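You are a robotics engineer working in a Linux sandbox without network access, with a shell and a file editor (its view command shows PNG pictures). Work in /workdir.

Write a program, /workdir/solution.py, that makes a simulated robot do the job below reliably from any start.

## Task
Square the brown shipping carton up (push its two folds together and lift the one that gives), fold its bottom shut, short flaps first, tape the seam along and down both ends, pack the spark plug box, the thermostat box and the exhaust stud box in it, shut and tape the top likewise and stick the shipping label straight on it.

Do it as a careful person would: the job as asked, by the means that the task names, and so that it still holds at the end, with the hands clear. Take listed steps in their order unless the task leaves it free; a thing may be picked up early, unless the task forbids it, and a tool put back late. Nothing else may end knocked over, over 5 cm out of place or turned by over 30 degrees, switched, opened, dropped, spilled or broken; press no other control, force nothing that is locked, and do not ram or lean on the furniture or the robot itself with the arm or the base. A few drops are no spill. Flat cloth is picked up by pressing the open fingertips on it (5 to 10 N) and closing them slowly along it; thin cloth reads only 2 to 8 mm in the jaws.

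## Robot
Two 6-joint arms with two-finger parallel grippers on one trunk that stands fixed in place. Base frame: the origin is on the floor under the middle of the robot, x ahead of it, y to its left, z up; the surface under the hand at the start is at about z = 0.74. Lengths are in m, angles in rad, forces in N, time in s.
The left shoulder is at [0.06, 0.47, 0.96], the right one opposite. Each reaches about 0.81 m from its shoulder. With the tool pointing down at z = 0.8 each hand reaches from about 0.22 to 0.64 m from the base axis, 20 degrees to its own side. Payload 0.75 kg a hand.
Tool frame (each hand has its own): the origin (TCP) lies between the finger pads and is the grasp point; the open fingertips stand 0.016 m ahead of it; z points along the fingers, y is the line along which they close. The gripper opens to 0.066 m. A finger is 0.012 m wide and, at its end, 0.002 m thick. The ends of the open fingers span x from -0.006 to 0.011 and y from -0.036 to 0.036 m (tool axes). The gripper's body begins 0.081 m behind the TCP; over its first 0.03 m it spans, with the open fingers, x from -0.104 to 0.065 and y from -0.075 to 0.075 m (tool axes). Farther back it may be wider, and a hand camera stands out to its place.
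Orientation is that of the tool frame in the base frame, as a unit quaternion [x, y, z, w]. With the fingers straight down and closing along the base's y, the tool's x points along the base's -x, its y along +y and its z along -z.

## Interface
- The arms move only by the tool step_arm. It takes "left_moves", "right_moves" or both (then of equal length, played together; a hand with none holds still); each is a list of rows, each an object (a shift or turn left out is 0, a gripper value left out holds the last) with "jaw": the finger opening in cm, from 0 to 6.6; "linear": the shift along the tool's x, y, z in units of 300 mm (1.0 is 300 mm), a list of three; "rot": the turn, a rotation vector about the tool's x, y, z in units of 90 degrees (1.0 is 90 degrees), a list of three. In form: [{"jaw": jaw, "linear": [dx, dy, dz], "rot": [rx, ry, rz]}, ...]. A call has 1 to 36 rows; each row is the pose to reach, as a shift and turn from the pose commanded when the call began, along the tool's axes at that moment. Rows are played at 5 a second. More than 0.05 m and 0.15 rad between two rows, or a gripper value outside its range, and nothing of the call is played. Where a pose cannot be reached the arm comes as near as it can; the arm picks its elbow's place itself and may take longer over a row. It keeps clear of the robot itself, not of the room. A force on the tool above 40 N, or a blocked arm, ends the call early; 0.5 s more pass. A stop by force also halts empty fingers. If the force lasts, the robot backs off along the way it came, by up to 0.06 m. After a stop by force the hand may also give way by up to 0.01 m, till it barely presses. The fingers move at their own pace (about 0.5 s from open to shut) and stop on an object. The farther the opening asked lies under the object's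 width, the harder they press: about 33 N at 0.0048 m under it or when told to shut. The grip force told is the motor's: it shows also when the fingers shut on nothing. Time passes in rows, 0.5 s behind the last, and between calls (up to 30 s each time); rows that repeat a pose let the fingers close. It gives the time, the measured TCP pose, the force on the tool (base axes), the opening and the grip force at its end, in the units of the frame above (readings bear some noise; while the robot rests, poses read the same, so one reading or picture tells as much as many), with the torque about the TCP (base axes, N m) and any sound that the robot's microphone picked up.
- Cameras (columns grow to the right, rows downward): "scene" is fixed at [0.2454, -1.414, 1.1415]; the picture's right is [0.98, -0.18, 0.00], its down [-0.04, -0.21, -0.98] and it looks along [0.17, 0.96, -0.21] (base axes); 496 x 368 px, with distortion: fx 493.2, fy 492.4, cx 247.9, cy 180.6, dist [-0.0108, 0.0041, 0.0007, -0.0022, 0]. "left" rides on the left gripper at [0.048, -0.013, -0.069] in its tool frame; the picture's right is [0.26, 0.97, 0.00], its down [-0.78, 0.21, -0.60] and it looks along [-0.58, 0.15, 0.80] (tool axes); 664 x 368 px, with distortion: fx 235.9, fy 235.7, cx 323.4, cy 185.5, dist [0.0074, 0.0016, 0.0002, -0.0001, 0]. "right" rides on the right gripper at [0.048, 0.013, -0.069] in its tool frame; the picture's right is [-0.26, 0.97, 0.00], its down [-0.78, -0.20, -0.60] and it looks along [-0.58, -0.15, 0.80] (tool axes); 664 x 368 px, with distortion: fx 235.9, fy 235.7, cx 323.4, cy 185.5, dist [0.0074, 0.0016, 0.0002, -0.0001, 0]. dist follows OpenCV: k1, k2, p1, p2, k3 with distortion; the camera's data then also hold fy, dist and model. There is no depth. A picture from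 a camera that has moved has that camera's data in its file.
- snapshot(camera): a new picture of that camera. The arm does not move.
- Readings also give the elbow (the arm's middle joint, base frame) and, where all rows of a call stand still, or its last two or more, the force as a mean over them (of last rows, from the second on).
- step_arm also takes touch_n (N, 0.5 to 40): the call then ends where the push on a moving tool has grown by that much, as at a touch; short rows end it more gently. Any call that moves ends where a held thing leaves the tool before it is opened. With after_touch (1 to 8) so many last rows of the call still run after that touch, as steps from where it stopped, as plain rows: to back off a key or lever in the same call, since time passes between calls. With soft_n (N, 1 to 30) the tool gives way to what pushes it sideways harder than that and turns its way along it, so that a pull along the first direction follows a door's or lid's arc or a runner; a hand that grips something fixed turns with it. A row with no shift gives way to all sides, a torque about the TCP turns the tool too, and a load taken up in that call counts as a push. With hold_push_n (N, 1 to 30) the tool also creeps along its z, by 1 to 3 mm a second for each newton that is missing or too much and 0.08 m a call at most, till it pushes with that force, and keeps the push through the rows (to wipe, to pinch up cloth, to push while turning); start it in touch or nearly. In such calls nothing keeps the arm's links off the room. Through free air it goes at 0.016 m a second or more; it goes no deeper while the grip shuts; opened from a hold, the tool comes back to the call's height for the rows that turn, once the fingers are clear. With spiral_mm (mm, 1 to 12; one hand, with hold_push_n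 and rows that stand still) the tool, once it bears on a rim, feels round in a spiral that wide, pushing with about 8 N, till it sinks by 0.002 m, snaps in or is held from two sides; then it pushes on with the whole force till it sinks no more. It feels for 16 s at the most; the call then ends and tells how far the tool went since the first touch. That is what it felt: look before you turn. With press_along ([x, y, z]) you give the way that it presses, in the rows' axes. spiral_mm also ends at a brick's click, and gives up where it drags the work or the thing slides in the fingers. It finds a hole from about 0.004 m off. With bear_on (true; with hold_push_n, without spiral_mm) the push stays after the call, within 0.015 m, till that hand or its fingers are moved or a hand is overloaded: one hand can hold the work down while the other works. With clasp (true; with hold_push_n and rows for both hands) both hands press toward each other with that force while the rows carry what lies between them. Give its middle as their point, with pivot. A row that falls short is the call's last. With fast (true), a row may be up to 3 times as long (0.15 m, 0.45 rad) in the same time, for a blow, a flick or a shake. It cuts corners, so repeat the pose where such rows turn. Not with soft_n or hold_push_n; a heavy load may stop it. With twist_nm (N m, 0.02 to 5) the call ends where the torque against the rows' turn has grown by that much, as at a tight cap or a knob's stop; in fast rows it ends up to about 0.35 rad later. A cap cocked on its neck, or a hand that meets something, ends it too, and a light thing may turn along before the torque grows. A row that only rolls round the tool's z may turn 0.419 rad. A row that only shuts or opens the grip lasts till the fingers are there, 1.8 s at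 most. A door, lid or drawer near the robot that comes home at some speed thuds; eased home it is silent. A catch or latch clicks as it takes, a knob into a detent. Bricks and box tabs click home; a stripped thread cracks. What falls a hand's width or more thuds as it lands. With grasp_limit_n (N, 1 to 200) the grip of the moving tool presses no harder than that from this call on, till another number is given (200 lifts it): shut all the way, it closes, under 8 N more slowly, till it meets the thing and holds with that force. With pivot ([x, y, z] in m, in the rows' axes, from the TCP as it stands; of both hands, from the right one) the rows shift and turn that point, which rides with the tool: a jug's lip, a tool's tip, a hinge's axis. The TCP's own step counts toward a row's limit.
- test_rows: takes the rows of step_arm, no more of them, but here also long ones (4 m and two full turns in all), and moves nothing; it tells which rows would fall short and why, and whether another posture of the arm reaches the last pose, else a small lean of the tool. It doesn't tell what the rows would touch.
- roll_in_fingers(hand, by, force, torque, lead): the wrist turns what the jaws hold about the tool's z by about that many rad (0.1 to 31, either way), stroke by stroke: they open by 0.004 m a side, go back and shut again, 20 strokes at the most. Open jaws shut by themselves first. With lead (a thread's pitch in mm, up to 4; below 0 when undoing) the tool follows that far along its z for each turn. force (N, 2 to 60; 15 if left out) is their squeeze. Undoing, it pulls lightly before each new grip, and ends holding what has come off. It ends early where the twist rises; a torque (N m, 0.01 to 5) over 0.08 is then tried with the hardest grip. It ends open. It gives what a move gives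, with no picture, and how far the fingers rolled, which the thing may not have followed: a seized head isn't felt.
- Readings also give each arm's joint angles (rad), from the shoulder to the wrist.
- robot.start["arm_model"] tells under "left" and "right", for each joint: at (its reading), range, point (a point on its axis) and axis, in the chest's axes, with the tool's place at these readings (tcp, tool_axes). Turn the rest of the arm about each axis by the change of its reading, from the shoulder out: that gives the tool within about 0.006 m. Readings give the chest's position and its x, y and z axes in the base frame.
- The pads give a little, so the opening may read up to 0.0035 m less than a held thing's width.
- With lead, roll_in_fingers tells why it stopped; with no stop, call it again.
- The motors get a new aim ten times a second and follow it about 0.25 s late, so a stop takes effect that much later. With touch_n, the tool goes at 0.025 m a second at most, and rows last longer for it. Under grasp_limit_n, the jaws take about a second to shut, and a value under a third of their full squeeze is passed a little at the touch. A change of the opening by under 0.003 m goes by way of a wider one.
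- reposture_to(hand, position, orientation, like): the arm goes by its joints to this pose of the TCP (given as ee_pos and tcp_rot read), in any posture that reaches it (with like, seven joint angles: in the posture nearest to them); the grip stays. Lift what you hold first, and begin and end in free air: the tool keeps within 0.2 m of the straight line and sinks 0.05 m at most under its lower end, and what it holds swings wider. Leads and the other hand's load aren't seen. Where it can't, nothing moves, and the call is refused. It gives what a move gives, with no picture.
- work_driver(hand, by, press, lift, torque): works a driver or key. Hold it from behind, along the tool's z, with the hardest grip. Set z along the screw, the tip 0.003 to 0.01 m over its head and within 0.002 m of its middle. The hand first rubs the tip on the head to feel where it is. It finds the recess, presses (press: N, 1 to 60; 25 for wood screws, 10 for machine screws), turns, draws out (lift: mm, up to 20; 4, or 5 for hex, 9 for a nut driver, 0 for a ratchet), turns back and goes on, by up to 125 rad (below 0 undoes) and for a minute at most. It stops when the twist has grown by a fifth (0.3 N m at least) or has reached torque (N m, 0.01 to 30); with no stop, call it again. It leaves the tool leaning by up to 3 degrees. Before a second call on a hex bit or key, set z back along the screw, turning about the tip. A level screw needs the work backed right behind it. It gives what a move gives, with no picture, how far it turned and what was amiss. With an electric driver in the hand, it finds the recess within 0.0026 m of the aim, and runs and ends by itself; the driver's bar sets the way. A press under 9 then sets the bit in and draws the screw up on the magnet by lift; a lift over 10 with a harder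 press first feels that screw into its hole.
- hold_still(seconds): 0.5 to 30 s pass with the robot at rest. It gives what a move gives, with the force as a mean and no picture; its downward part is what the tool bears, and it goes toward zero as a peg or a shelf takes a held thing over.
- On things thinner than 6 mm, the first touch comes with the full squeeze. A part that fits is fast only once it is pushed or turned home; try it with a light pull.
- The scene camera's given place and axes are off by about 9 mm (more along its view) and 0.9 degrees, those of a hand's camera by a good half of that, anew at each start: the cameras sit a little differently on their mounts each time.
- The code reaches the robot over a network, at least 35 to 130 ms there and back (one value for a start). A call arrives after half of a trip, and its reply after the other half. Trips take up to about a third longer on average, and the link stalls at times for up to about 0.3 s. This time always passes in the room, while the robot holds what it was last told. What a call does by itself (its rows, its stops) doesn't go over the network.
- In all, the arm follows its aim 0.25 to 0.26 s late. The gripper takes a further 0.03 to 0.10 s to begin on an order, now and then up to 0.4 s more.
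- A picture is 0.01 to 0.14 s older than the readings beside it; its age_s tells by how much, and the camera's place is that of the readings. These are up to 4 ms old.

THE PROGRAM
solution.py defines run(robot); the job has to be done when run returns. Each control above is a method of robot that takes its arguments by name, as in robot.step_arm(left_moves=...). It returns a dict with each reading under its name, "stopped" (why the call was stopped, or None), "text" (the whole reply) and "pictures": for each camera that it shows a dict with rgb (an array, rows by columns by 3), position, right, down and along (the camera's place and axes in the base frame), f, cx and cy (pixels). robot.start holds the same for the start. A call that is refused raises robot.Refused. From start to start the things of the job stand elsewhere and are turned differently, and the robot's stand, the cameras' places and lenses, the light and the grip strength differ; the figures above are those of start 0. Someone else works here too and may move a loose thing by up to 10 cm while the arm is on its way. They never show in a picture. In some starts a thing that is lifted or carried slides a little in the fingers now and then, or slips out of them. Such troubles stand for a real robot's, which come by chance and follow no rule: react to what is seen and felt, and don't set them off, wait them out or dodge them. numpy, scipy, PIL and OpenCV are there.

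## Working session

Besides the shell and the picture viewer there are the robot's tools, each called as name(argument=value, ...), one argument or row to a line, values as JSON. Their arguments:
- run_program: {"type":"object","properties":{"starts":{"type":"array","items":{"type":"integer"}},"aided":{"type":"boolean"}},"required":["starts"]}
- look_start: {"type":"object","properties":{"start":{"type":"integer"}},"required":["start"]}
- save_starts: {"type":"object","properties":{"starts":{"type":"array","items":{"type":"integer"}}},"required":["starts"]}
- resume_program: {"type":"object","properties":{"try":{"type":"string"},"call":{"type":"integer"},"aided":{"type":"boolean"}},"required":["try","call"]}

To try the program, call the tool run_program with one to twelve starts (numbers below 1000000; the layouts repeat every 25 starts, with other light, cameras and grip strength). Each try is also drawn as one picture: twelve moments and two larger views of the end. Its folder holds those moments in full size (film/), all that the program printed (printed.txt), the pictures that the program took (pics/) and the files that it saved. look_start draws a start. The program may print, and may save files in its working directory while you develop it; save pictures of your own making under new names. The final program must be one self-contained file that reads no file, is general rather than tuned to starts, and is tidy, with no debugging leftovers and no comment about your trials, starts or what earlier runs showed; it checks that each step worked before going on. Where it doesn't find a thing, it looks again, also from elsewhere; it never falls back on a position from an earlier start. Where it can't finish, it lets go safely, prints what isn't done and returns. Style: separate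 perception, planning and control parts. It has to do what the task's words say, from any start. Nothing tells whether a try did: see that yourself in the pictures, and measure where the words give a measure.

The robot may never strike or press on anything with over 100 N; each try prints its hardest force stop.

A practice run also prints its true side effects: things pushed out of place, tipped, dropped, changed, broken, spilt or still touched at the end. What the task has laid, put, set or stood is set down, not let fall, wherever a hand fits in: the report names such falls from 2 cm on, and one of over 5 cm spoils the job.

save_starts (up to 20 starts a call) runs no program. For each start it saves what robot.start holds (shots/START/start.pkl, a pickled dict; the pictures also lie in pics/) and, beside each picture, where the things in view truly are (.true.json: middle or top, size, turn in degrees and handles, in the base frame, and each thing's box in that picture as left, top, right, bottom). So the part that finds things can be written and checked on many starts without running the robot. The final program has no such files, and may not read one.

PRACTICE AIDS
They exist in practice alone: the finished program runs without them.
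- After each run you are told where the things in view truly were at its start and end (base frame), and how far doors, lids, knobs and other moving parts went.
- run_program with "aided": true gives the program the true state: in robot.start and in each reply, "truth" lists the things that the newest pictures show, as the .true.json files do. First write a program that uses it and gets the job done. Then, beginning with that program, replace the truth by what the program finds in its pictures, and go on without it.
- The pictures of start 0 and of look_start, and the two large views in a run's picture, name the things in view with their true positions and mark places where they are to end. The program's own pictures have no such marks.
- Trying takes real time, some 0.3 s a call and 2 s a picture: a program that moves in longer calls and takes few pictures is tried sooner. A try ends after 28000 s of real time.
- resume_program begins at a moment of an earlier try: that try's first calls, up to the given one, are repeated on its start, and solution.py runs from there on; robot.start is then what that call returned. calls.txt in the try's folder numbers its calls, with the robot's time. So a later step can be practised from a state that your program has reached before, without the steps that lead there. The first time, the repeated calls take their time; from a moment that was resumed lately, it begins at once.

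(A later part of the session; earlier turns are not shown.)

```bash
cd /workdir && ls && wc -l src/* && cat src/j_grasp.py | head -80
```

```text
__pycache__
dev
mk.sh
mont.py
pics
runs
shots
show.py
solution.py
src
start0
tab.py
v
worlds
zoom.py
zs.sh
   146 src/a_head.py
   128 src/a_shape.py
    96 src/b_kin.py
   216 src/c_view.py
   151 src/d_calib.py
   398 src/e_things.py
    27 src/f_world.py
    55 src/h_plan.py
   118 src/i_route.py
    67 src/j_grasp.py
   371 src/k_moves.py
   258 src/l_layout.py
   314 src/m_ctrl.py
   207 src/n_look.py
   594 src/p_job.py
    13 src/q_run.py
  3159 total


# =============================================================================
# Planning: taking and setting down the goods
# =============================================================================

GRIP_DEPTH, HOVER = 0.02, 0.055
# Where the goods go, in the order of packing: along and across the carton, and their turn.
PACKING = {"spark plug box": (0, -0.04, 90 * DEG), "thermostat box": (-0.028, 0.035, 0),
           "exhaust stud box": (0.041, 0.035, 0)}


def room(arm, poses, obstacles, jaw=JAW_OPEN, least_ease=-5 * DEG):
    """The arm's smallest gap to the obstacles at these tool poses; -1 if it cannot take them with ease."""
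    ease, bend = arm.chain.best_bend(poses, arm.bend)
    if ease < least_ease:
        return -1.0
    return min(arm_spheres(arm, arm.chain.solve(pose, bend), jaw).gaps(obstacles).min() for pose in poses)


class Grasp:
    """A way to take a box across its x axis. The tool may tilt and shift along the box, and may meet it
    askew or leaning, in which case the closing jaws turn the box their way."""

    def __init__(self, arm, box, half_turn, tilt, shift, askew, lean):
        self.arm, self.box, self.tilt, self.way = arm, box, tilt, (half_turn, tilt, shift, askew, lean)
        point = vec(0, shift * box.size[1], max(0, box.size[2] / 2 - GRIP_DEPTH))
        R = pointing(np.pi / 2 + half_turn, np.pi / 2 - tilt)
        self.hold = tips_at(point, R)
        self.pose = box.pose @ tips_at(point - 0.009 * np.tan(lean) * EX, rot_z(askew) @ rot_y(lean) @ R)

    def adapted(self, box):
        """The same grasp on the box as it is seen now, or None if that is not about where it was."""
        turn = wrap(box.pose.yaw - self.box.pose.yaw, np.pi)
        shift = np.linalg.norm(box.pose.p - self.box.pose.p)
        if (box.size != self.box.size).any() or max(shift, 0.08 * abs(turn)) > 0.014:
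            return None
        return Grasp(self.arm, Block(Pose(box.pose.p, rot_z(turn) @ self.box.pose.R), box.size), *self.way)


def grasps(arms, box, obstacles, plain=False):
    """The grasps that the arms have room for, plainest first."""
    tilts = vec(0, 10, -10, 20, -20, 27, -27, 34, -34, 42, -42, 50, -50) * DEG
    ways = (product(tilts[:5], [0], [0], [0]) if plain else
            product(tilts, (0, 0.25, -0.25), vec(0, 12, -12, 25, -25) * DEG, vec(0, 10, -10, 20, -20) * DEG))
    for tilt, shift, askew, lean in sorted(ways, key=lambda way: np.abs(way) @ (1, 2, 2, 3)):
        width = box.size[0] / np.cos(askew) / np.cos(lean) + 0.012 * abs(askew) + 0.018 * abs(lean)
        for arm, half_turn in product(arms, (0, np.pi)) if width < JAW_OPEN - 0.0059 else ():
            grasp = Grasp(arm, box, half_turn, tilt, shift, askew, lean)
            if room(arm, [grasp.pose + HOVER * EZ, grasp.pose], obstacles) > 0.007:
                yield grasp


def plan_packing(arms, box, name, carton, obstacles):
    """The grasp and the tool's pose in the carton that leave the hand most room, or None."""
    along, across, turn = PACKING[name]
    options, panels = [], carton.panels()
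    for grasp in grasps(arms, box, obstacles, plain=True):
        for half_turn in (0, np.pi):
            foot = carton.pose @ Pose((along, across, -SHORT_CREASE), rot_z(turn + half_turn))
            for lean in np.arange(-20, 21, 5) * DEG:
                low_edge = Pose(EX * np.sign(lean) * box.size[0] / 2)
                pose = foot @ low_edge @ Pose(R=rot_y(lean)) @ Pose(EZ * box.size[2] / 2 - low_edge.p) @ grasp.hold
                gap = room(grasp.arm, [pose + 0.1 * EZ, pose + 0.05 * EZ, pose], panels, box.size[0] + 0.008)
                if gap > -0.003:
                    options.append((min(gap, 0.015) - 0.03 * abs(lean) - 0.005 * abs(grasp.tilt), grasp, pose))
    return max(options, key=lambda option: option[0])[1:] if options else None
```

```bash
cd /workdir && cat src/p_job.py
```

```text
# =============================================================================
# The job
# =============================================================================

STAYS_OPEN = 50 * DEG
CREASING_TIME = 6.0
FULL_TAIL, LEAST_TAIL = 0.051, 0.033
# A picture that shows something quite unexpected can also make a fit break down.
TROUBLES = (Failure, ArithmeticError, LookupError, ValueError, cv2.error)


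class Job:
    """The steps of the job. Each looks before it acts and checks its result, so that it can be tried again."""

    def __init__(self, robot):
        self.world = World()
        self.pilot = Pilot(robot, self.world)
        self.lookout = Lookout(self.pilot, self.world)
        self.left, self.right = self.arms = self.pilot.arms
        self.squaring_station = self.folding_station = self.taping_station = None
        self.grasp = self.gun_home = self.labelling = None
        self.manoeuvres = []
        self.squeeze = 0.022
        self.jammed = self.gun_is_out = False

    def steps(self):
        closing = [("fold the short flaps", self.fold_short_flaps), ("fold the long flaps", self.fold_long_flaps),
                   ("tape the seam", self.tape_seam)]
        return [("look over the table", self.lay_out), ("square the carton up", self.square_up),
                ("stand the carton up", self.stand_up), *((f"{what} of the bottom", step) for what, step in closing),
                ("turn the carton over", self.turn_over), ("spread the top flaps", self.splay),
                *((f"pack the {name}", partial(self.pack, name)) for name in PACKING),
                *((f"{what} of the top", step) for what, step in closing), ("stick the label on", self.stick_label)]

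    def insist(self, step, tries=5):
        for left in reversed(range(tries)):
            try:
                self.put_back()
                return step()
            except TROUBLES as trouble:
                note("TROUBLE", repr(trouble)[:90], where())
                print(f"Trouble: {trouble}.")
                self.withdraw()
                if not left:
                    raise

    def withdraw(self):
        """Draw the hands away from whatever they were doing."""
        self.pilot.halt()
        self.lookout.in_doubt = True
        for arm in self.arms:
            with suppress(Failure):
                self.pilot.retreat([arm], 0.04, 0.03)

    def put_back(self):
        """Return a box or the tape gun that a failed try has left in a hand or out of its place."""
        if self.world.carried and self.grasp.arm.held_width:
            self.set_down(self.grasp.arm, self.grasp.pose)
        self.world.carried = None
        if self.gun_is_out:
            self.return_gun()

    def leave(self):
        """Set down what the hands still hold and take them clear."""
        for chore in (self.put_back, self.put_back, partial(self.pilot.begin, {})):
            try:
                chore()
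            except TROUBLES:
                self.withdraw()

    # ---- making room

    def lay_out(self):
        self.lookout.survey()
        world, arms, self.gun_home = self.world, self.arms, self.world.gun
        self.taping_station, taping = plan_taping_station(arms, world.table, world.furniture)
        self.folding_station, folding = plan_folding_station(arms, world.table, world.fixtures, self.taping_station)
        self.squaring_station, squaring = plan_squaring_station(arms, world.table, world.fixtures, self.folding_station)
        self.manoeuvres = taping + folding + squaring
        probe("survey")

    def clear_table(self, manoeuvres):
        """Put aside the boxes that are in the way of these manoeuvres."""
        for _ in range(8):
            plan = plan_clearing(self.arms, self.world, manoeuvres, self.folding_station)
            if not plan:
                return
            name, grasp, place = plan
            grasp = grasp.adapted(self.lookout.goods(name))
            if grasp:
                self.take(name, grasp)
                self.set_down(grasp.arm, place.pose @ grasp.hold)
                self.world.goods[name] = place
                probe(name)
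        raise Failure("the boxes do not stay out of the way")

    def take(self, name, grasp):
        pilot, arm = self.pilot, grasp.arm
        pilot.begin({arm: [grasp.pose + HOVER * EZ, grasp.pose]}, jaws={arm: JAW_OPEN}, within=0.003)
        seen = find_goods(name, [pilot.look(arm)], self.world.table)
        probe(name, seen)
        if seen and not grasp.adapted(seen):
            self.world.goods[name] = seen
            raise Failure(f"the {name} has been moved")
        pilot.travel({arm: grasp.pose}, SLOW, within=0.002)
        pilot.seize(arm, name, grasp.box.size[0], 0.007, JAW_OPEN)
        self.grasp, self.world.carried = grasp, name
        arm.load = Block(grasp.hold.inverse(), grasp.box.size + 0.01).spheres
        pilot.move({arm: grasp.pose + HOVER * EZ})

    def set_down(self, arm, pose, hover=HOVER * EZ, jaw=JAW_OPEN):
        """Lower a box from where it hovers until it rests on something, and let it go."""
        pilot = self.pilot
        pilot.go({arm: [pose + hover, pose]}, within=0.003)
        pilot.travel({arm: pose + 0.045 * EZ}, BRISK, within=0.002)
        for above in (0.022, 0):
            pilot.move({arm: pose + above * EZ}, SLOW)
            if arm.lag[2] < -0.01:
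                pilot.move({arm: arm.aim - (arm.lag[2] + 0.003) * EZ}, SLOW)
                break
        pilot.grip(arm, jaw)
        self.world.carried = None
        pilot.move({arm: [arm.aim @ Pose(-0.025 * EZ), pose + hover]})

    # ---- erecting the carton

    def place_flat_carton(self):
        """Slide the flat carton to where both hands can work on it; gives its pose."""
        world, pilot, flat = self.world, self.pilot, self.lookout.calibration.carton
        for _ in range(7):
            self.clear_table(self.manoeuvres + list(slidings(self.arms, world, flat, self.squaring_station)))
            flat = self.lookout.flat_carton(flat)
            shift, turn = flat.gap(self.squaring_station)
            if shift < 0.02 and turn < 5 * DEG:
                return flat
            plan = plan_sliding(self.arms, world, flat, self.squaring_station)
            pilot.begin(plan.ways, jaws=plan.jaws)
            self.lookout.confirm_carton(next(iter(plan.ways)))
            if isinstance(plan, Shifting):
                self.bear(plan, 0.008, [(1, SLOW)], rises=(0.002, 0.004))
                pilot.retreat(self.arms, 0.0, 0.05)
            else:
                arm, way = plan.arm, plan.ways[plan.arm]
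                rise = (pilot.touch_table({arm: way[1]})[0] + 0.003) * EZ
                pilot.queue({arm: way[1] + rise}, SLOW)
                pilot.queue({arm: plan.push(0) + rise}, SLOW)
                pilot.move({arm: lambda share: plan.push(share) + rise}, SLOW)
                pilot.move({arm: [plan.push(1, 0.015) + rise, way[-1]]})
            flat = plan.goal
        raise Failure("the flat carton does not slide into place")

    def square_up(self):
        carton = self.lookout.known_carton() if self.lookout.foreseen else self.world.carton
        if carton.skew < STAYS_OPEN:
            carton = self.open_carton(self.place_flat_carton() if carton.skew < 10 * DEG else flat_under(carton))
        if carton.skew < STAYS_OPEN:
            raise Failure("the carton has not stayed open")

    def open_carton(self, flat):
        """Push the folds together, lift the one that gives and bend the carton past square; gives the carton."""
        pilot, (left, right) = self.pilot, self.arms
        plan = Squaring(self.arms, flat)
        pilot.begin(plan.ways, jaws=plan.jaws)
        self.lookout.confirm_carton(left)
        self.lookout.foreseen = [opened_up := Squaring.result(flat)]
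        left_height, right_height = pilot.touch_table({left: plan.stop(0.011, 0), right: plan.push(0.014, 0)})
        pilot.queue({left: plan.stop(0.001, left_height)}, CREEP)
        pilot.move({left: plan.stop(0.001, left_height - 0.002)}, CREEP)
        pilot.travel({right: plan.push(0.008, right_height + 0.008)}, CREEP, within=0.001)
        pilot.move({right: plan.push(-0.011, right_height + 0.009)}, CREEP)
        met = flat.local(right.pose(plan.LIFTING_TIP))[0] - FLAT_HALF
        probe("state", "met", round(met, 4), round(left_height, 4), round(right_height, 4))
        felt = Squaring(self.arms, flat @ Pose((met, 0, right_height)))
        self.squeeze += 0.003
        pilot.move({right: felt.push(-self.squeeze, 0.019)}, CREEP / 2)
        probe("state", "squeezed")
        for start, end in pairwise(vec(6, 20, 45, 75, 94) * DEG):
            pilot.move({left: plan.stop(0.001, left_height + 0.002 * min(1.5, end) - 0.001, end),
                        right: span(partial(felt.lift, squeeze=self.squeeze), start, end)}, SLOW)
            probe("state", "lift")
        pilot.queue({right: span(lambda lean: felt.lift(94 * DEG, lean=lean), 0, 31 * DEG)}, SLOW)
        pilot.move({right: felt.bend(0)}, CREEP)
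        pilot.queue({left: plan.ways[left][-1]})
        for stage in range(5):
            pilot.move({right: span(felt.bend, stage, stage + 1)}, SLOW)
            probe("state", "bend")
        pilot.retreat([right], 0.0, 0.06)
        return self.lookout.carton(opened_up)

    def stand_up(self):
        pilot, carton = self.pilot, self.lookout.known_carton()
        if carton.upright:
            return
        plan = plan_standing(self.arms, self.world.things, carton, self.folding_station)
        arm, way = plan.arm, plan.ways[plan.arm]
        pilot.begin(plan.ways, jaws=plan.jaws)
        self.lookout.confirm_carton(arm)
        pilot.travel({arm: way[1]}, SLOW, within=0.002)
        pilot.queue({arm: plan.hold(0)}, SLOW, jaws={arm: 0.012})
        pilot.seize(arm, "flap", BOARD, 0.0025, plan.jaws[arm])
        probe("state", "pinched", arm.name, arm.opening)
        self.lookout.foreseen = plan.cartons[-1:]
        try:
            pilot.move({arm: plan.hold})
            pilot.move({arm: plan.hold(1) - (plan.LIFT + 0.001) * EZ}, CREEP)
            probe("state", "stood")
        finally:
            pilot.grip(arm, 0.04)
        pilot.move({arm: way[-1]})
        if not self.lookout.carton(plan.cartons[-1]).upright:
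            raise Failure("the carton does not stand")

    # ---- moving it between the hands

    def bear(self, plan, squeeze, legs, rises=()):
        """Clasp the carton, take it through the plan's stages, each leg at its speed, and let go.
        Fingertips that start on the table first rise off it, where they would jam."""
        gap, start = self.pilot.clasp(plan, squeeze), 0
        rises = {arm: (rise - min(0, arm.lag[2])) * EZ for arm, rise in zip(self.arms, rises)}

        def pose(arm, stage):
            return plan.clasp(arm, stage, gap) + rises.get(arm, 0)
        probe("state", "clasped", round(gap, 4))
        self.pilot.queue({arm: pose(arm, 0) for arm in rises}, CREEP)
        for end, speed in legs:
            self.pilot.move({arm: span(partial(pose, arm), start, end) for arm in self.arms}, speed)
            probe("state", "borne")
            start = end
        self.pilot.move({arm: plan.ways[arm][-1] + rises.get(arm, 0) for arm in self.arms}, SLOW)

    def bring_to(self, station, within=0.02, work=None):
        """Carry the upright carton to a station, unless the work can be done where it is; gives the carton."""
        for firmer in (0, 0.004, 0.007, 0.009):
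            carton = self.lookout.known_carton()
            shift, turn = station_of(carton).gap(station)
            is_there = max(shift, 0.2 * turn) < within + firmer
            if is_there or work and work(self.arms, carton).merit(self.world.things) > 0.3:
                return carton
            plan = plan_carrying(self.arms, self.world.things, carton, station)
            self.pilot.begin(plan.ways, jaws=plan.jaws)
            self.lookout.confirm_carton(self.left)
            self.bear(plan, 0.016 - 0.002 * len(self.world.goods) + firmer, [(1, SLOW)])
            self.lookout.carton(plan.cartons[-1].resting())
        raise Failure("the carton does not follow the hands")

    def turn_over(self):
        if self.lookout.known_carton().flaps[1].min() > SHUT_FLAP:
            return
        carton = self.bring_to(self.taping_station, 0.012, partial(turning_over, station=self.folding_station))
        plan = plan_turning(self.arms, self.world.things, carton, self.folding_station)
        self.pilot.begin(plan.ways, jaws=plan.jaws)
        self.lookout.confirm_carton(self.left)
        self.lookout.foreseen = [turned := plan.cartons[-1].turned_over().resting()]
        self.bear(plan, 0.016, [(1, SLOW), (5, BRISK), (6, CREEP)])
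        if self.lookout.carton(turned).flaps[1].min() < SHUT_FLAP:
            raise Failure("the carton has not turned over")

    # ---- flaps

    def swing_flaps(self, plan, start, end, rounds=0):
        paths = {arm: span(partial(plan.push, arm), start, end) for arm in self.arms}
        self.pilot.press(paths, rounds) if rounds else self.pilot.move(paths, SLOW)
        probe("state", "swing", round(end / DEG))

    def reach_flaps(self, plan):
        self.pilot.begin(plan.ways, jaws=plan.jaws)
        self.lookout.confirm_carton(self.left)
        self.pilot.travel({arm: way[1] for arm, way in plan.ways.items()}, BRISK, within=0.002)
        self.pilot.queue({arm: plan.push(arm, plan.start) for arm in self.arms}, SLOW)

    def fold_short_flaps(self):
        carton = self.bring_to(self.folding_station, 0.03, ShortFolding)
        plan = ShortFolding(self.arms, carton)
        self.reach_flaps(plan)
        self.swing_flaps(plan, 0, np.pi / 2, 2)
        self.swing_flaps(plan, np.pi / 2, plan.OVERBEND, 2)
        self.pilot.pause(CREASING_TIME)
        self.swing_flaps(plan, plan.OVERBEND, 70 * DEG)
        self.pilot.retreat(self.arms, 0.06, 0.0)
        squared = Carton(carton.pose, np.pi / 2, carton.flaps)
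        if self.lookout.carton(squared.folded(np.pi / 2, carton.flaps[0, 0])).flaps[0, 1::2].min() < 45 * DEG:
            raise Failure("a short flap has sprung open")

    def fold_long_flaps(self):
        """They jam on a short flap that has sprung up a little; the next try then folds the short ones again."""
        if self.jammed and self.lookout.known_carton().flaps[0, ::2].max() < 20 * DEG:
            self.fold_short_flaps()
        carton = self.bring_to(self.folding_station, 0.03)
        plan = LongFolding(self.arms, carton)
        self.reach_flaps(plan)
        self.swing_flaps(plan, plan.start, 0)
        self.jammed = True
        self.swing_flaps(plan, 0, 100 * DEG)
        self.jammed = False
        self.pilot.pause(CREASING_TIME)
        self.swing_flaps(plan, 100 * DEG, 40 * DEG)
        self.pilot.retreat(self.arms, 0.0, 0.04)
        if self.lookout.carton(carton.folded(np.pi / 2, 48 * DEG)).flaps[0].min() < 30 * DEG:
            raise Failure("a long flap has sprung open")

    def splay(self):
        carton = self.bring_to(self.folding_station)
        plan = Splaying(self.arms, carton)
        self.reach_flaps(plan)
        self.swing_flaps(plan, 0, plan.OVERBEND, 1)
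        self.swing_flaps(plan, plan.OVERBEND, -30 * DEG)
        self.pilot.retreat(self.arms, 0.0, 0.05)
        if self.lookout.carton(carton.folded(0, plan.REST)).flaps[0, ::2].max() > -35 * DEG:
            raise Failure("a long flap has not stayed out")

    # ---- packing

    def pack(self, name):
        world, lookout = self.world, self.lookout
        if not (lookout.in_doubt and lookout.packed(name)):
            self.put_in(name, self.bring_to(self.folding_station, 0.035))
            if not lookout.packed(name):
                raise Failure(f"the {name} is not in the carton")
        probe(name, None, "packed")
        del world.goods[name]

    def put_in(self, name, carton):
        box = self.lookout.goods(name)
        plan = plan_packing(self.arms[:1], box, name, carton, self.world.obstacles(box))
        if not plan:
            self.clear_table(self.manoeuvres)
            raise Failure(f"the {name} could not be packed from where it was")
        grasp, pose = plan
        self.take(name, grasp)
        hover = carton.pose.R @ vec(0, -0.25 * PACKING[name][1], 0.16)
        self.pilot.go({grasp.arm: [pose + hover, pose]})
        self.lookout.confirm_carton(grasp.arm)
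        self.set_down(grasp.arm, pose, hover, box.size[0] + 0.008)

    # ---- taping

    def tape_seam(self):
        """A strip that leaves a gap or runs only part of the way down an end gets another laid over it."""
        if not (self.lookout.in_doubt and self.lookout.taped(FULL_TAIL)):
            self.lay_strip()
            if not self.lookout.taped(FULL_TAIL):
                self.lay_strip()
                if not self.lookout.taped(LEAST_TAIL):
                    raise Failure("the tape does not cover the seam and both ends")

    def lay_strip(self):
        plan = Taping(self.arms, self.bring_to(self.taping_station, 0.015))
        gun = self.lookout.gun()
        self.take_gun(gun, plan.postures[self.right][1])
        if gun_offset(gun, self.gun_home) > 0.04:  # somebody has given it a new place
            self.gun_home = gun
        self.pilot.go({self.right: plan.ways[self.right]}, BRISK, within=0.002)
        plan = Taping(self.arms, self.world.carton, self.lookout.gun_in_hand(plan))
        self.hold_flaps(plan)
        self.anchor_tape(plan)
        self.lay_tape(plan)
        self.cut_tape(plan, self.lay_tail(plan))
        self.return_gun()

    def take_gun(self, gun, bend=None):
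        pilot, arm, way = self.pilot, self.right, Taping.taking(gun)
        self.gun_is_out = True
        pilot.go({arm: way}, jaws={arm: 0.044}, bend=bend)
        if not gun_lies_at(pilot.look(arm), gun):
            raise Failure("the tape gun has been moved")
        pilot.travel({arm: way[1]}, SLOW, within=0.001)
        pilot.seize(arm, "tape gun's handle", 0.022, 0.004, 0.044)
        arm.load, self.world.gun = GUN.at(Taping.GRIP.inverse()), None
        pilot.move({arm: way[1] + 0.06 * EZ}, SLOW)

    def return_gun(self):
        world, arm = self.world, self.right
        for _ in range(4):
            if arm.held_width:
                self.set_gun_down()
            gun = self.lookout.gun()
            if gun_offset(gun, self.gun_home) < 0.032:
                self.gun_is_out = False
                return
            obstacles = world.furniture + world.carton.panels()
            if gun.R[2, 2] > 0 and room(arm, Taping.taking(gun), obstacles, 0.044) > 0.007:
                self.take_gun(gun)
            else:
                self.right_gun(plan_righting(arm, obstacles, gun, self.gun_home))
        raise Failure("the tape gun is not back in its place")

    def right_gun(self, plan):
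        pilot, arm = self.pilot, self.right
        way, laying = plan.ways[arm], plan.laying.ways[arm]
        pilot.begin(plan.ways, jaws=plan.jaws, bend=plan.postures[arm][1])
        pilot.travel({arm: way[1]}, SLOW, within=0.002)
        pilot.seize(arm, "tape gun's handle", 0.026, 0.008, plan.jaws[arm])
        try:
            pilot.move({arm: way[2:]}, SLOW)
            arm.load, self.world.gun = plan.load, None
            pilot.go({arm: laying}, SLOW, within=0.002, bend=arm.bend)
            pilot.move({arm: laying[1:]}, SLOW)
            self.world.gun = self.gun_home
        finally:
            pilot.grip(arm, plan.jaws[arm])
        pilot.retreat([arm], 0.05, 0.0)

    def set_gun_down(self):
        pilot, arm, pose = self.pilot, self.right, self.gun_home @ Taping.GRIP
        pilot.begin({arm: [pose + 0.07 * EZ, pose]}, BRISK, bend=arm.bend)
        pilot.move({arm: pose + 0.04 * EZ}, SLOW)
        with suppress(Blocked):
            pilot.move({arm: pose + 0.001 * EZ}, CREEP / 2, touch_n=15)
        probe("state", "gun down", (arm.pose.p - pose.p).round(3))
        pilot.grip(arm, 0.044)
        self.world.gun = self.gun_home
        pilot.move({arm: arm.aim @ Pose(-0.05 * EZ)}, SLOW)

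    def hold_flaps(self, plan):
        pilot, arm = self.pilot, self.left
        pilot.go({arm: plan.ways[arm]}, within=0.002)
        self.lookout.confirm_carton(arm)
        pilot.move({arm: plan.hold_flaps(0)}, SLOW)
        pilot.grip(arm, 0.04)
        pilot.move({arm: plan.hold_flaps(plan.FIRMLY)}, CREEP)
        probe("state", "holding")
        self.world.carton = self.world.carton.folded(np.pi / 2, np.pi / 2)

    def anchor_tape(self, plan):
        """Roll the tape's end onto the carton; once it sticks, the tape is heard to rip off its roll."""
        pilot, arm = self.pilot, self.right
        for more, rips in ((0, 2), (3, 2), (5, 1), (6, 1)):
            pilot.travel({arm: plan.roller(*plan.READY)}, SLOW, within=0.002)
            plan.swing += self.lookout.roller(plan)
            pilot.travel({arm: [plan.roller(*plan.OFF_THE_WALL), plan.roller(*plan.START)]}, SLOW, within=0.002)
            self.roll(plan, [plan.PRESSED], twist := -self.wall_twist - more)
            pilot.heard = ""
            self.roll(plan, [plan.UP], twist)
            if pilot.heard.count("rip") >= rips:
                self.roll(plan, [plan.PAST_THE_EDGE], twist)
                return
        raise Failure("the tape's end does not stick")

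    def lay_tape(self, plan):
        """Roll the tape along the seam, steering by sight for as long as the left hand is ahead of the roller.
        Where the roller meets the top tells how far it is from the hand."""
        self.roll(plan, plan.ONTO_THE_TOP[:1], twist := plan.pried)
        plan.swing += self.lookout.roller(plan)
        height = self.roll(plan, plan.ONTO_THE_TOP[1:], twist)
        plan.grip -= np.clip(height - plan.ON_THE_TOP, -8, 14) / 1000 * EX
        for station in plan.TO_THE_MIDDLE:
            plan.swing += 0.7 * self.lookout.roller(plan)
            self.roll(plan, [station], twist)
        plan.swing += 0.7 * self.lookout.roller(plan)
        self.steady_carton(plan)
        self.roll(plan, plan.TO_THE_EDGE, twist)

    def lay_tail(self, plan):
        """Roll down the far end; if the tape is not heard to unroll, again more firmly and a little aside.
        Gives the hand's twist."""
        pilot, twist = self.pilot, 2 + self.wall_twist / 2
        x, end, lean = plan.TAIL
        self.roll(plan, plan.ROUND_THE_EDGE, plan.pried)
        for firmer, aside in ((0, 0), (7, -8), (11, 16)):
            plan.swing += aside
            pilot.heard = ""
            z, height = self.meet_far_wall(plan, twist, firmer)
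            if height > plan.LOW_ON_THE_WALL:
                pilot.heard = ""
            for _ in range(3):
                z -= np.clip(height - end, 8, 20)
                height = self.roll(plan, [(x + firmer, z, lean)], twist)
                if height < end + 4:
                    break
            if "rip" in pilot.heard:
                break
        return twist

    def meet_far_wall(self, plan, twist, firmer):
        """Set the roller on the far wall, sinking all the while lest it ride up over the edge.
        Gives the height that it was sent to and the one that it has."""
        off, z, off_lean = plan.OFF_THE_FAR_WALL - (twist - plan.pried) * plan.SHIFT_BY_TWIST
        x, wanted, lean = plan.ON_THE_FAR_WALL
        for wider in (0, 14):
            height = self.roll(plan, [(off - wider, z, off_lean - wider / 2)], twist)
            z += np.clip(wanted - wider - height, -25, 15 if firmer else -5)
            height = self.roll(plan, [(x + firmer, z, lean)], twist)
            if height < plan.ON_THE_EDGE:
                break
        return z, height

    @property
    def wall_twist(self):
        """The twist that presses the roller on a wall. The fingers resist more as they are pried apart,
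        so a weak grip has to be pried farther."""
        return np.interp(self.right.grip_force, (20, 26, 33), (20, 12, 8))

    def steady_carton(self, plan):
        """Take the left hand out of the gun's way and press it on the carton's edge."""
        pilot, arm = self.pilot, self.left
        pilot.move({arm: plan.hold_flaps(0.02) @ Pose(-0.03 * EZ)})
        pilot.go(plan.steadying.ways, jaws=plan.steadying.jaws, within=0.002)
        pilot.queue({arm: plan.steady(0)}, SLOW)
        with suppress(Blocked):
            pilot.move({arm: plan.steady(plan.FIRMLY)}, CREEP)
        probe("state", "steady")

    def cut_tape(self, plan, twist):
        """Lean the gun back onto its blade until the tape is heard to snap, and take both hands off the carton."""
        pilot = self.pilot
        for stations in (plan.CUT, plan.CUT_HARDER) * 2:
            self.roll(plan, stations, twist)
            if pilot.heard.rfind("snap") > pilot.heard.rfind("rip"):
                break
        self.roll(plan, plan.AWAY[:1])
        pilot.move({self.right: plan.roller(*plan.AWAY[1])})
        pilot.move({self.left: plan.steady(0.03)})

    def roll(self, plan, stations, twist=0):
        """Take the roller through stations, steering it back onto the seam; gives its height at the end, in mm.
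        It carries on after a stop, since the tape ties the gun to the carton until it is cut."""
        arm, across = self.right, plan.top.R[:, 1]
        for station in stations:
            aside = 0.8 * np.clip(arm.lag @ across, -0.012, 0.012)
            with suppress(Blocked):
                self.pilot.move({arm: plan.within_reach(arm, *station, twist) + aside * across}, CREEP)
            if not arm.held_width:
                raise Failure("the tape gun has slipped out of the fingers")
            plan.feel(arm.opening - arm.held_width, twist)
            probe("roller", plan, (*station, twist))
        return 1000 * plan.top.local((arm.pose @ plan.hold(plan.pried).inverse()).p)[2]

    # ---- the label

    def stick_label(self):
        plan = self.labelling or self.peel_label()
        if plan.holder.loaded:
            self.aim_label(plan)
            self.lay_label(plan)
        else:
            self.pilot.begin({plan.presser: plan.ways[plan.presser]}, jaws={plan.presser: plan.jaws[plan.presser]})
            self.dab(plan, plan.WHILE_HELD)
        self.dab(plan, plan.WHEN_FREE)
        self.pilot.move({plan.presser: [plan.press(plan.WHEN_FREE[-1], 0.02), plan.ways[plan.presser][0]]})
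        if abs(self.lookout.label_on_carton(plan).yaw) > 8 * DEG:
            print("The label is on, but not straight.")

    def peel_label(self):
        """Draw the label off the feeder; gives the plan for sticking it on."""
        self.lookout.known_carton()
        pilot, carton = self.pilot, self.bring_to(plan_labelling_station(self.arms, self.world))
        label = self.lookout.label_on_feeder()
        if not label:
            raise Failure("there is no label on the feeder")
        peeling, plan = plan_labelling(self.arms, carton, label)
        arm, way = peeling.arm, peeling.ways[peeling.arm]
        pilot.begin(peeling.ways, jaws=peeling.jaws, within=0.002)
        pilot.travel({arm: way[1]}, SLOW, within=0.001)
        pilot.grip(arm, 0.0)
        self.labelling, arm.load = plan, Block(plan.hold.inverse() @ Pose(-0.02 * EZ), LABEL.size + 0.04 * EZ).spheres
        pilot.move({arm: way[2:]}, CREEP)
        return plan

    def aim_label(self, plan):
        """Bring the label over its spot, and see how it sits in the fingers."""
        self.pilot.go(plan.ways, BRISK, jaws=plan.jaws, within=0.002)
        hold = self.lookout.label_in_hand(plan)
        if not hold:
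            if self.lookout.label_on_feeder():
                self.labelling = None
                self.pilot.grip(plan.holder, JAW_OPEN)
                raise Failure("the label has stayed on the feeder")
            self.pilot.go(plan.ways, BRISK, jaws=plan.jaws, within=0.002)
        self.lookout.confirm_carton(plan.presser)
        plan.hold = hold or plan.hold

    def lay_label(self, plan):
        """Lay the label down and press its free end on; then the holder slips out from under the other."""
        pilot, holder = self.pilot, plan.holder
        pilot.travel({holder: plan.lay(-0.02, 0.065)}, SLOW, within=0.002)
        pilot.move({holder: [plan.lay(-0.022, 0.045), plan.lay(-0.031, 0.025), plan.lay(-0.035, 0.008)]}, CREEP)
        probe("state", "laid")
        pilot.travel({plan.presser: plan.press(plan.WHILE_HELD[0], 0.015)}, within=0.002)
        self.dab(plan, plan.WHILE_HELD)
        holder.let_go()
        pilot.move({holder: plan.lay(-0.035, 0.012)}, CREEP, jaws={holder: 0.008})
        pilot.queue({holder: plan.lay(-0.07, 0.016)}, CREEP)
        pilot.move({holder: plan.lay(-0.13, 0.04)})

    def dab(self, plan, places):
        """Press the fingertips on the label at each place; a stroke would drag the light carton along."""
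        arm = plan.presser
        for x in places:
            here = plan.spot.local(arm.aim(FINGERTIP))[0]
            self.pilot.queue({arm: [plan.press(here, 0.008), plan.press(x, 0.008)]}, SLOW)
            self.pilot.move({arm: plan.press(x, -0.007)}, CREEP)
        probe("state", "dabbed")
```

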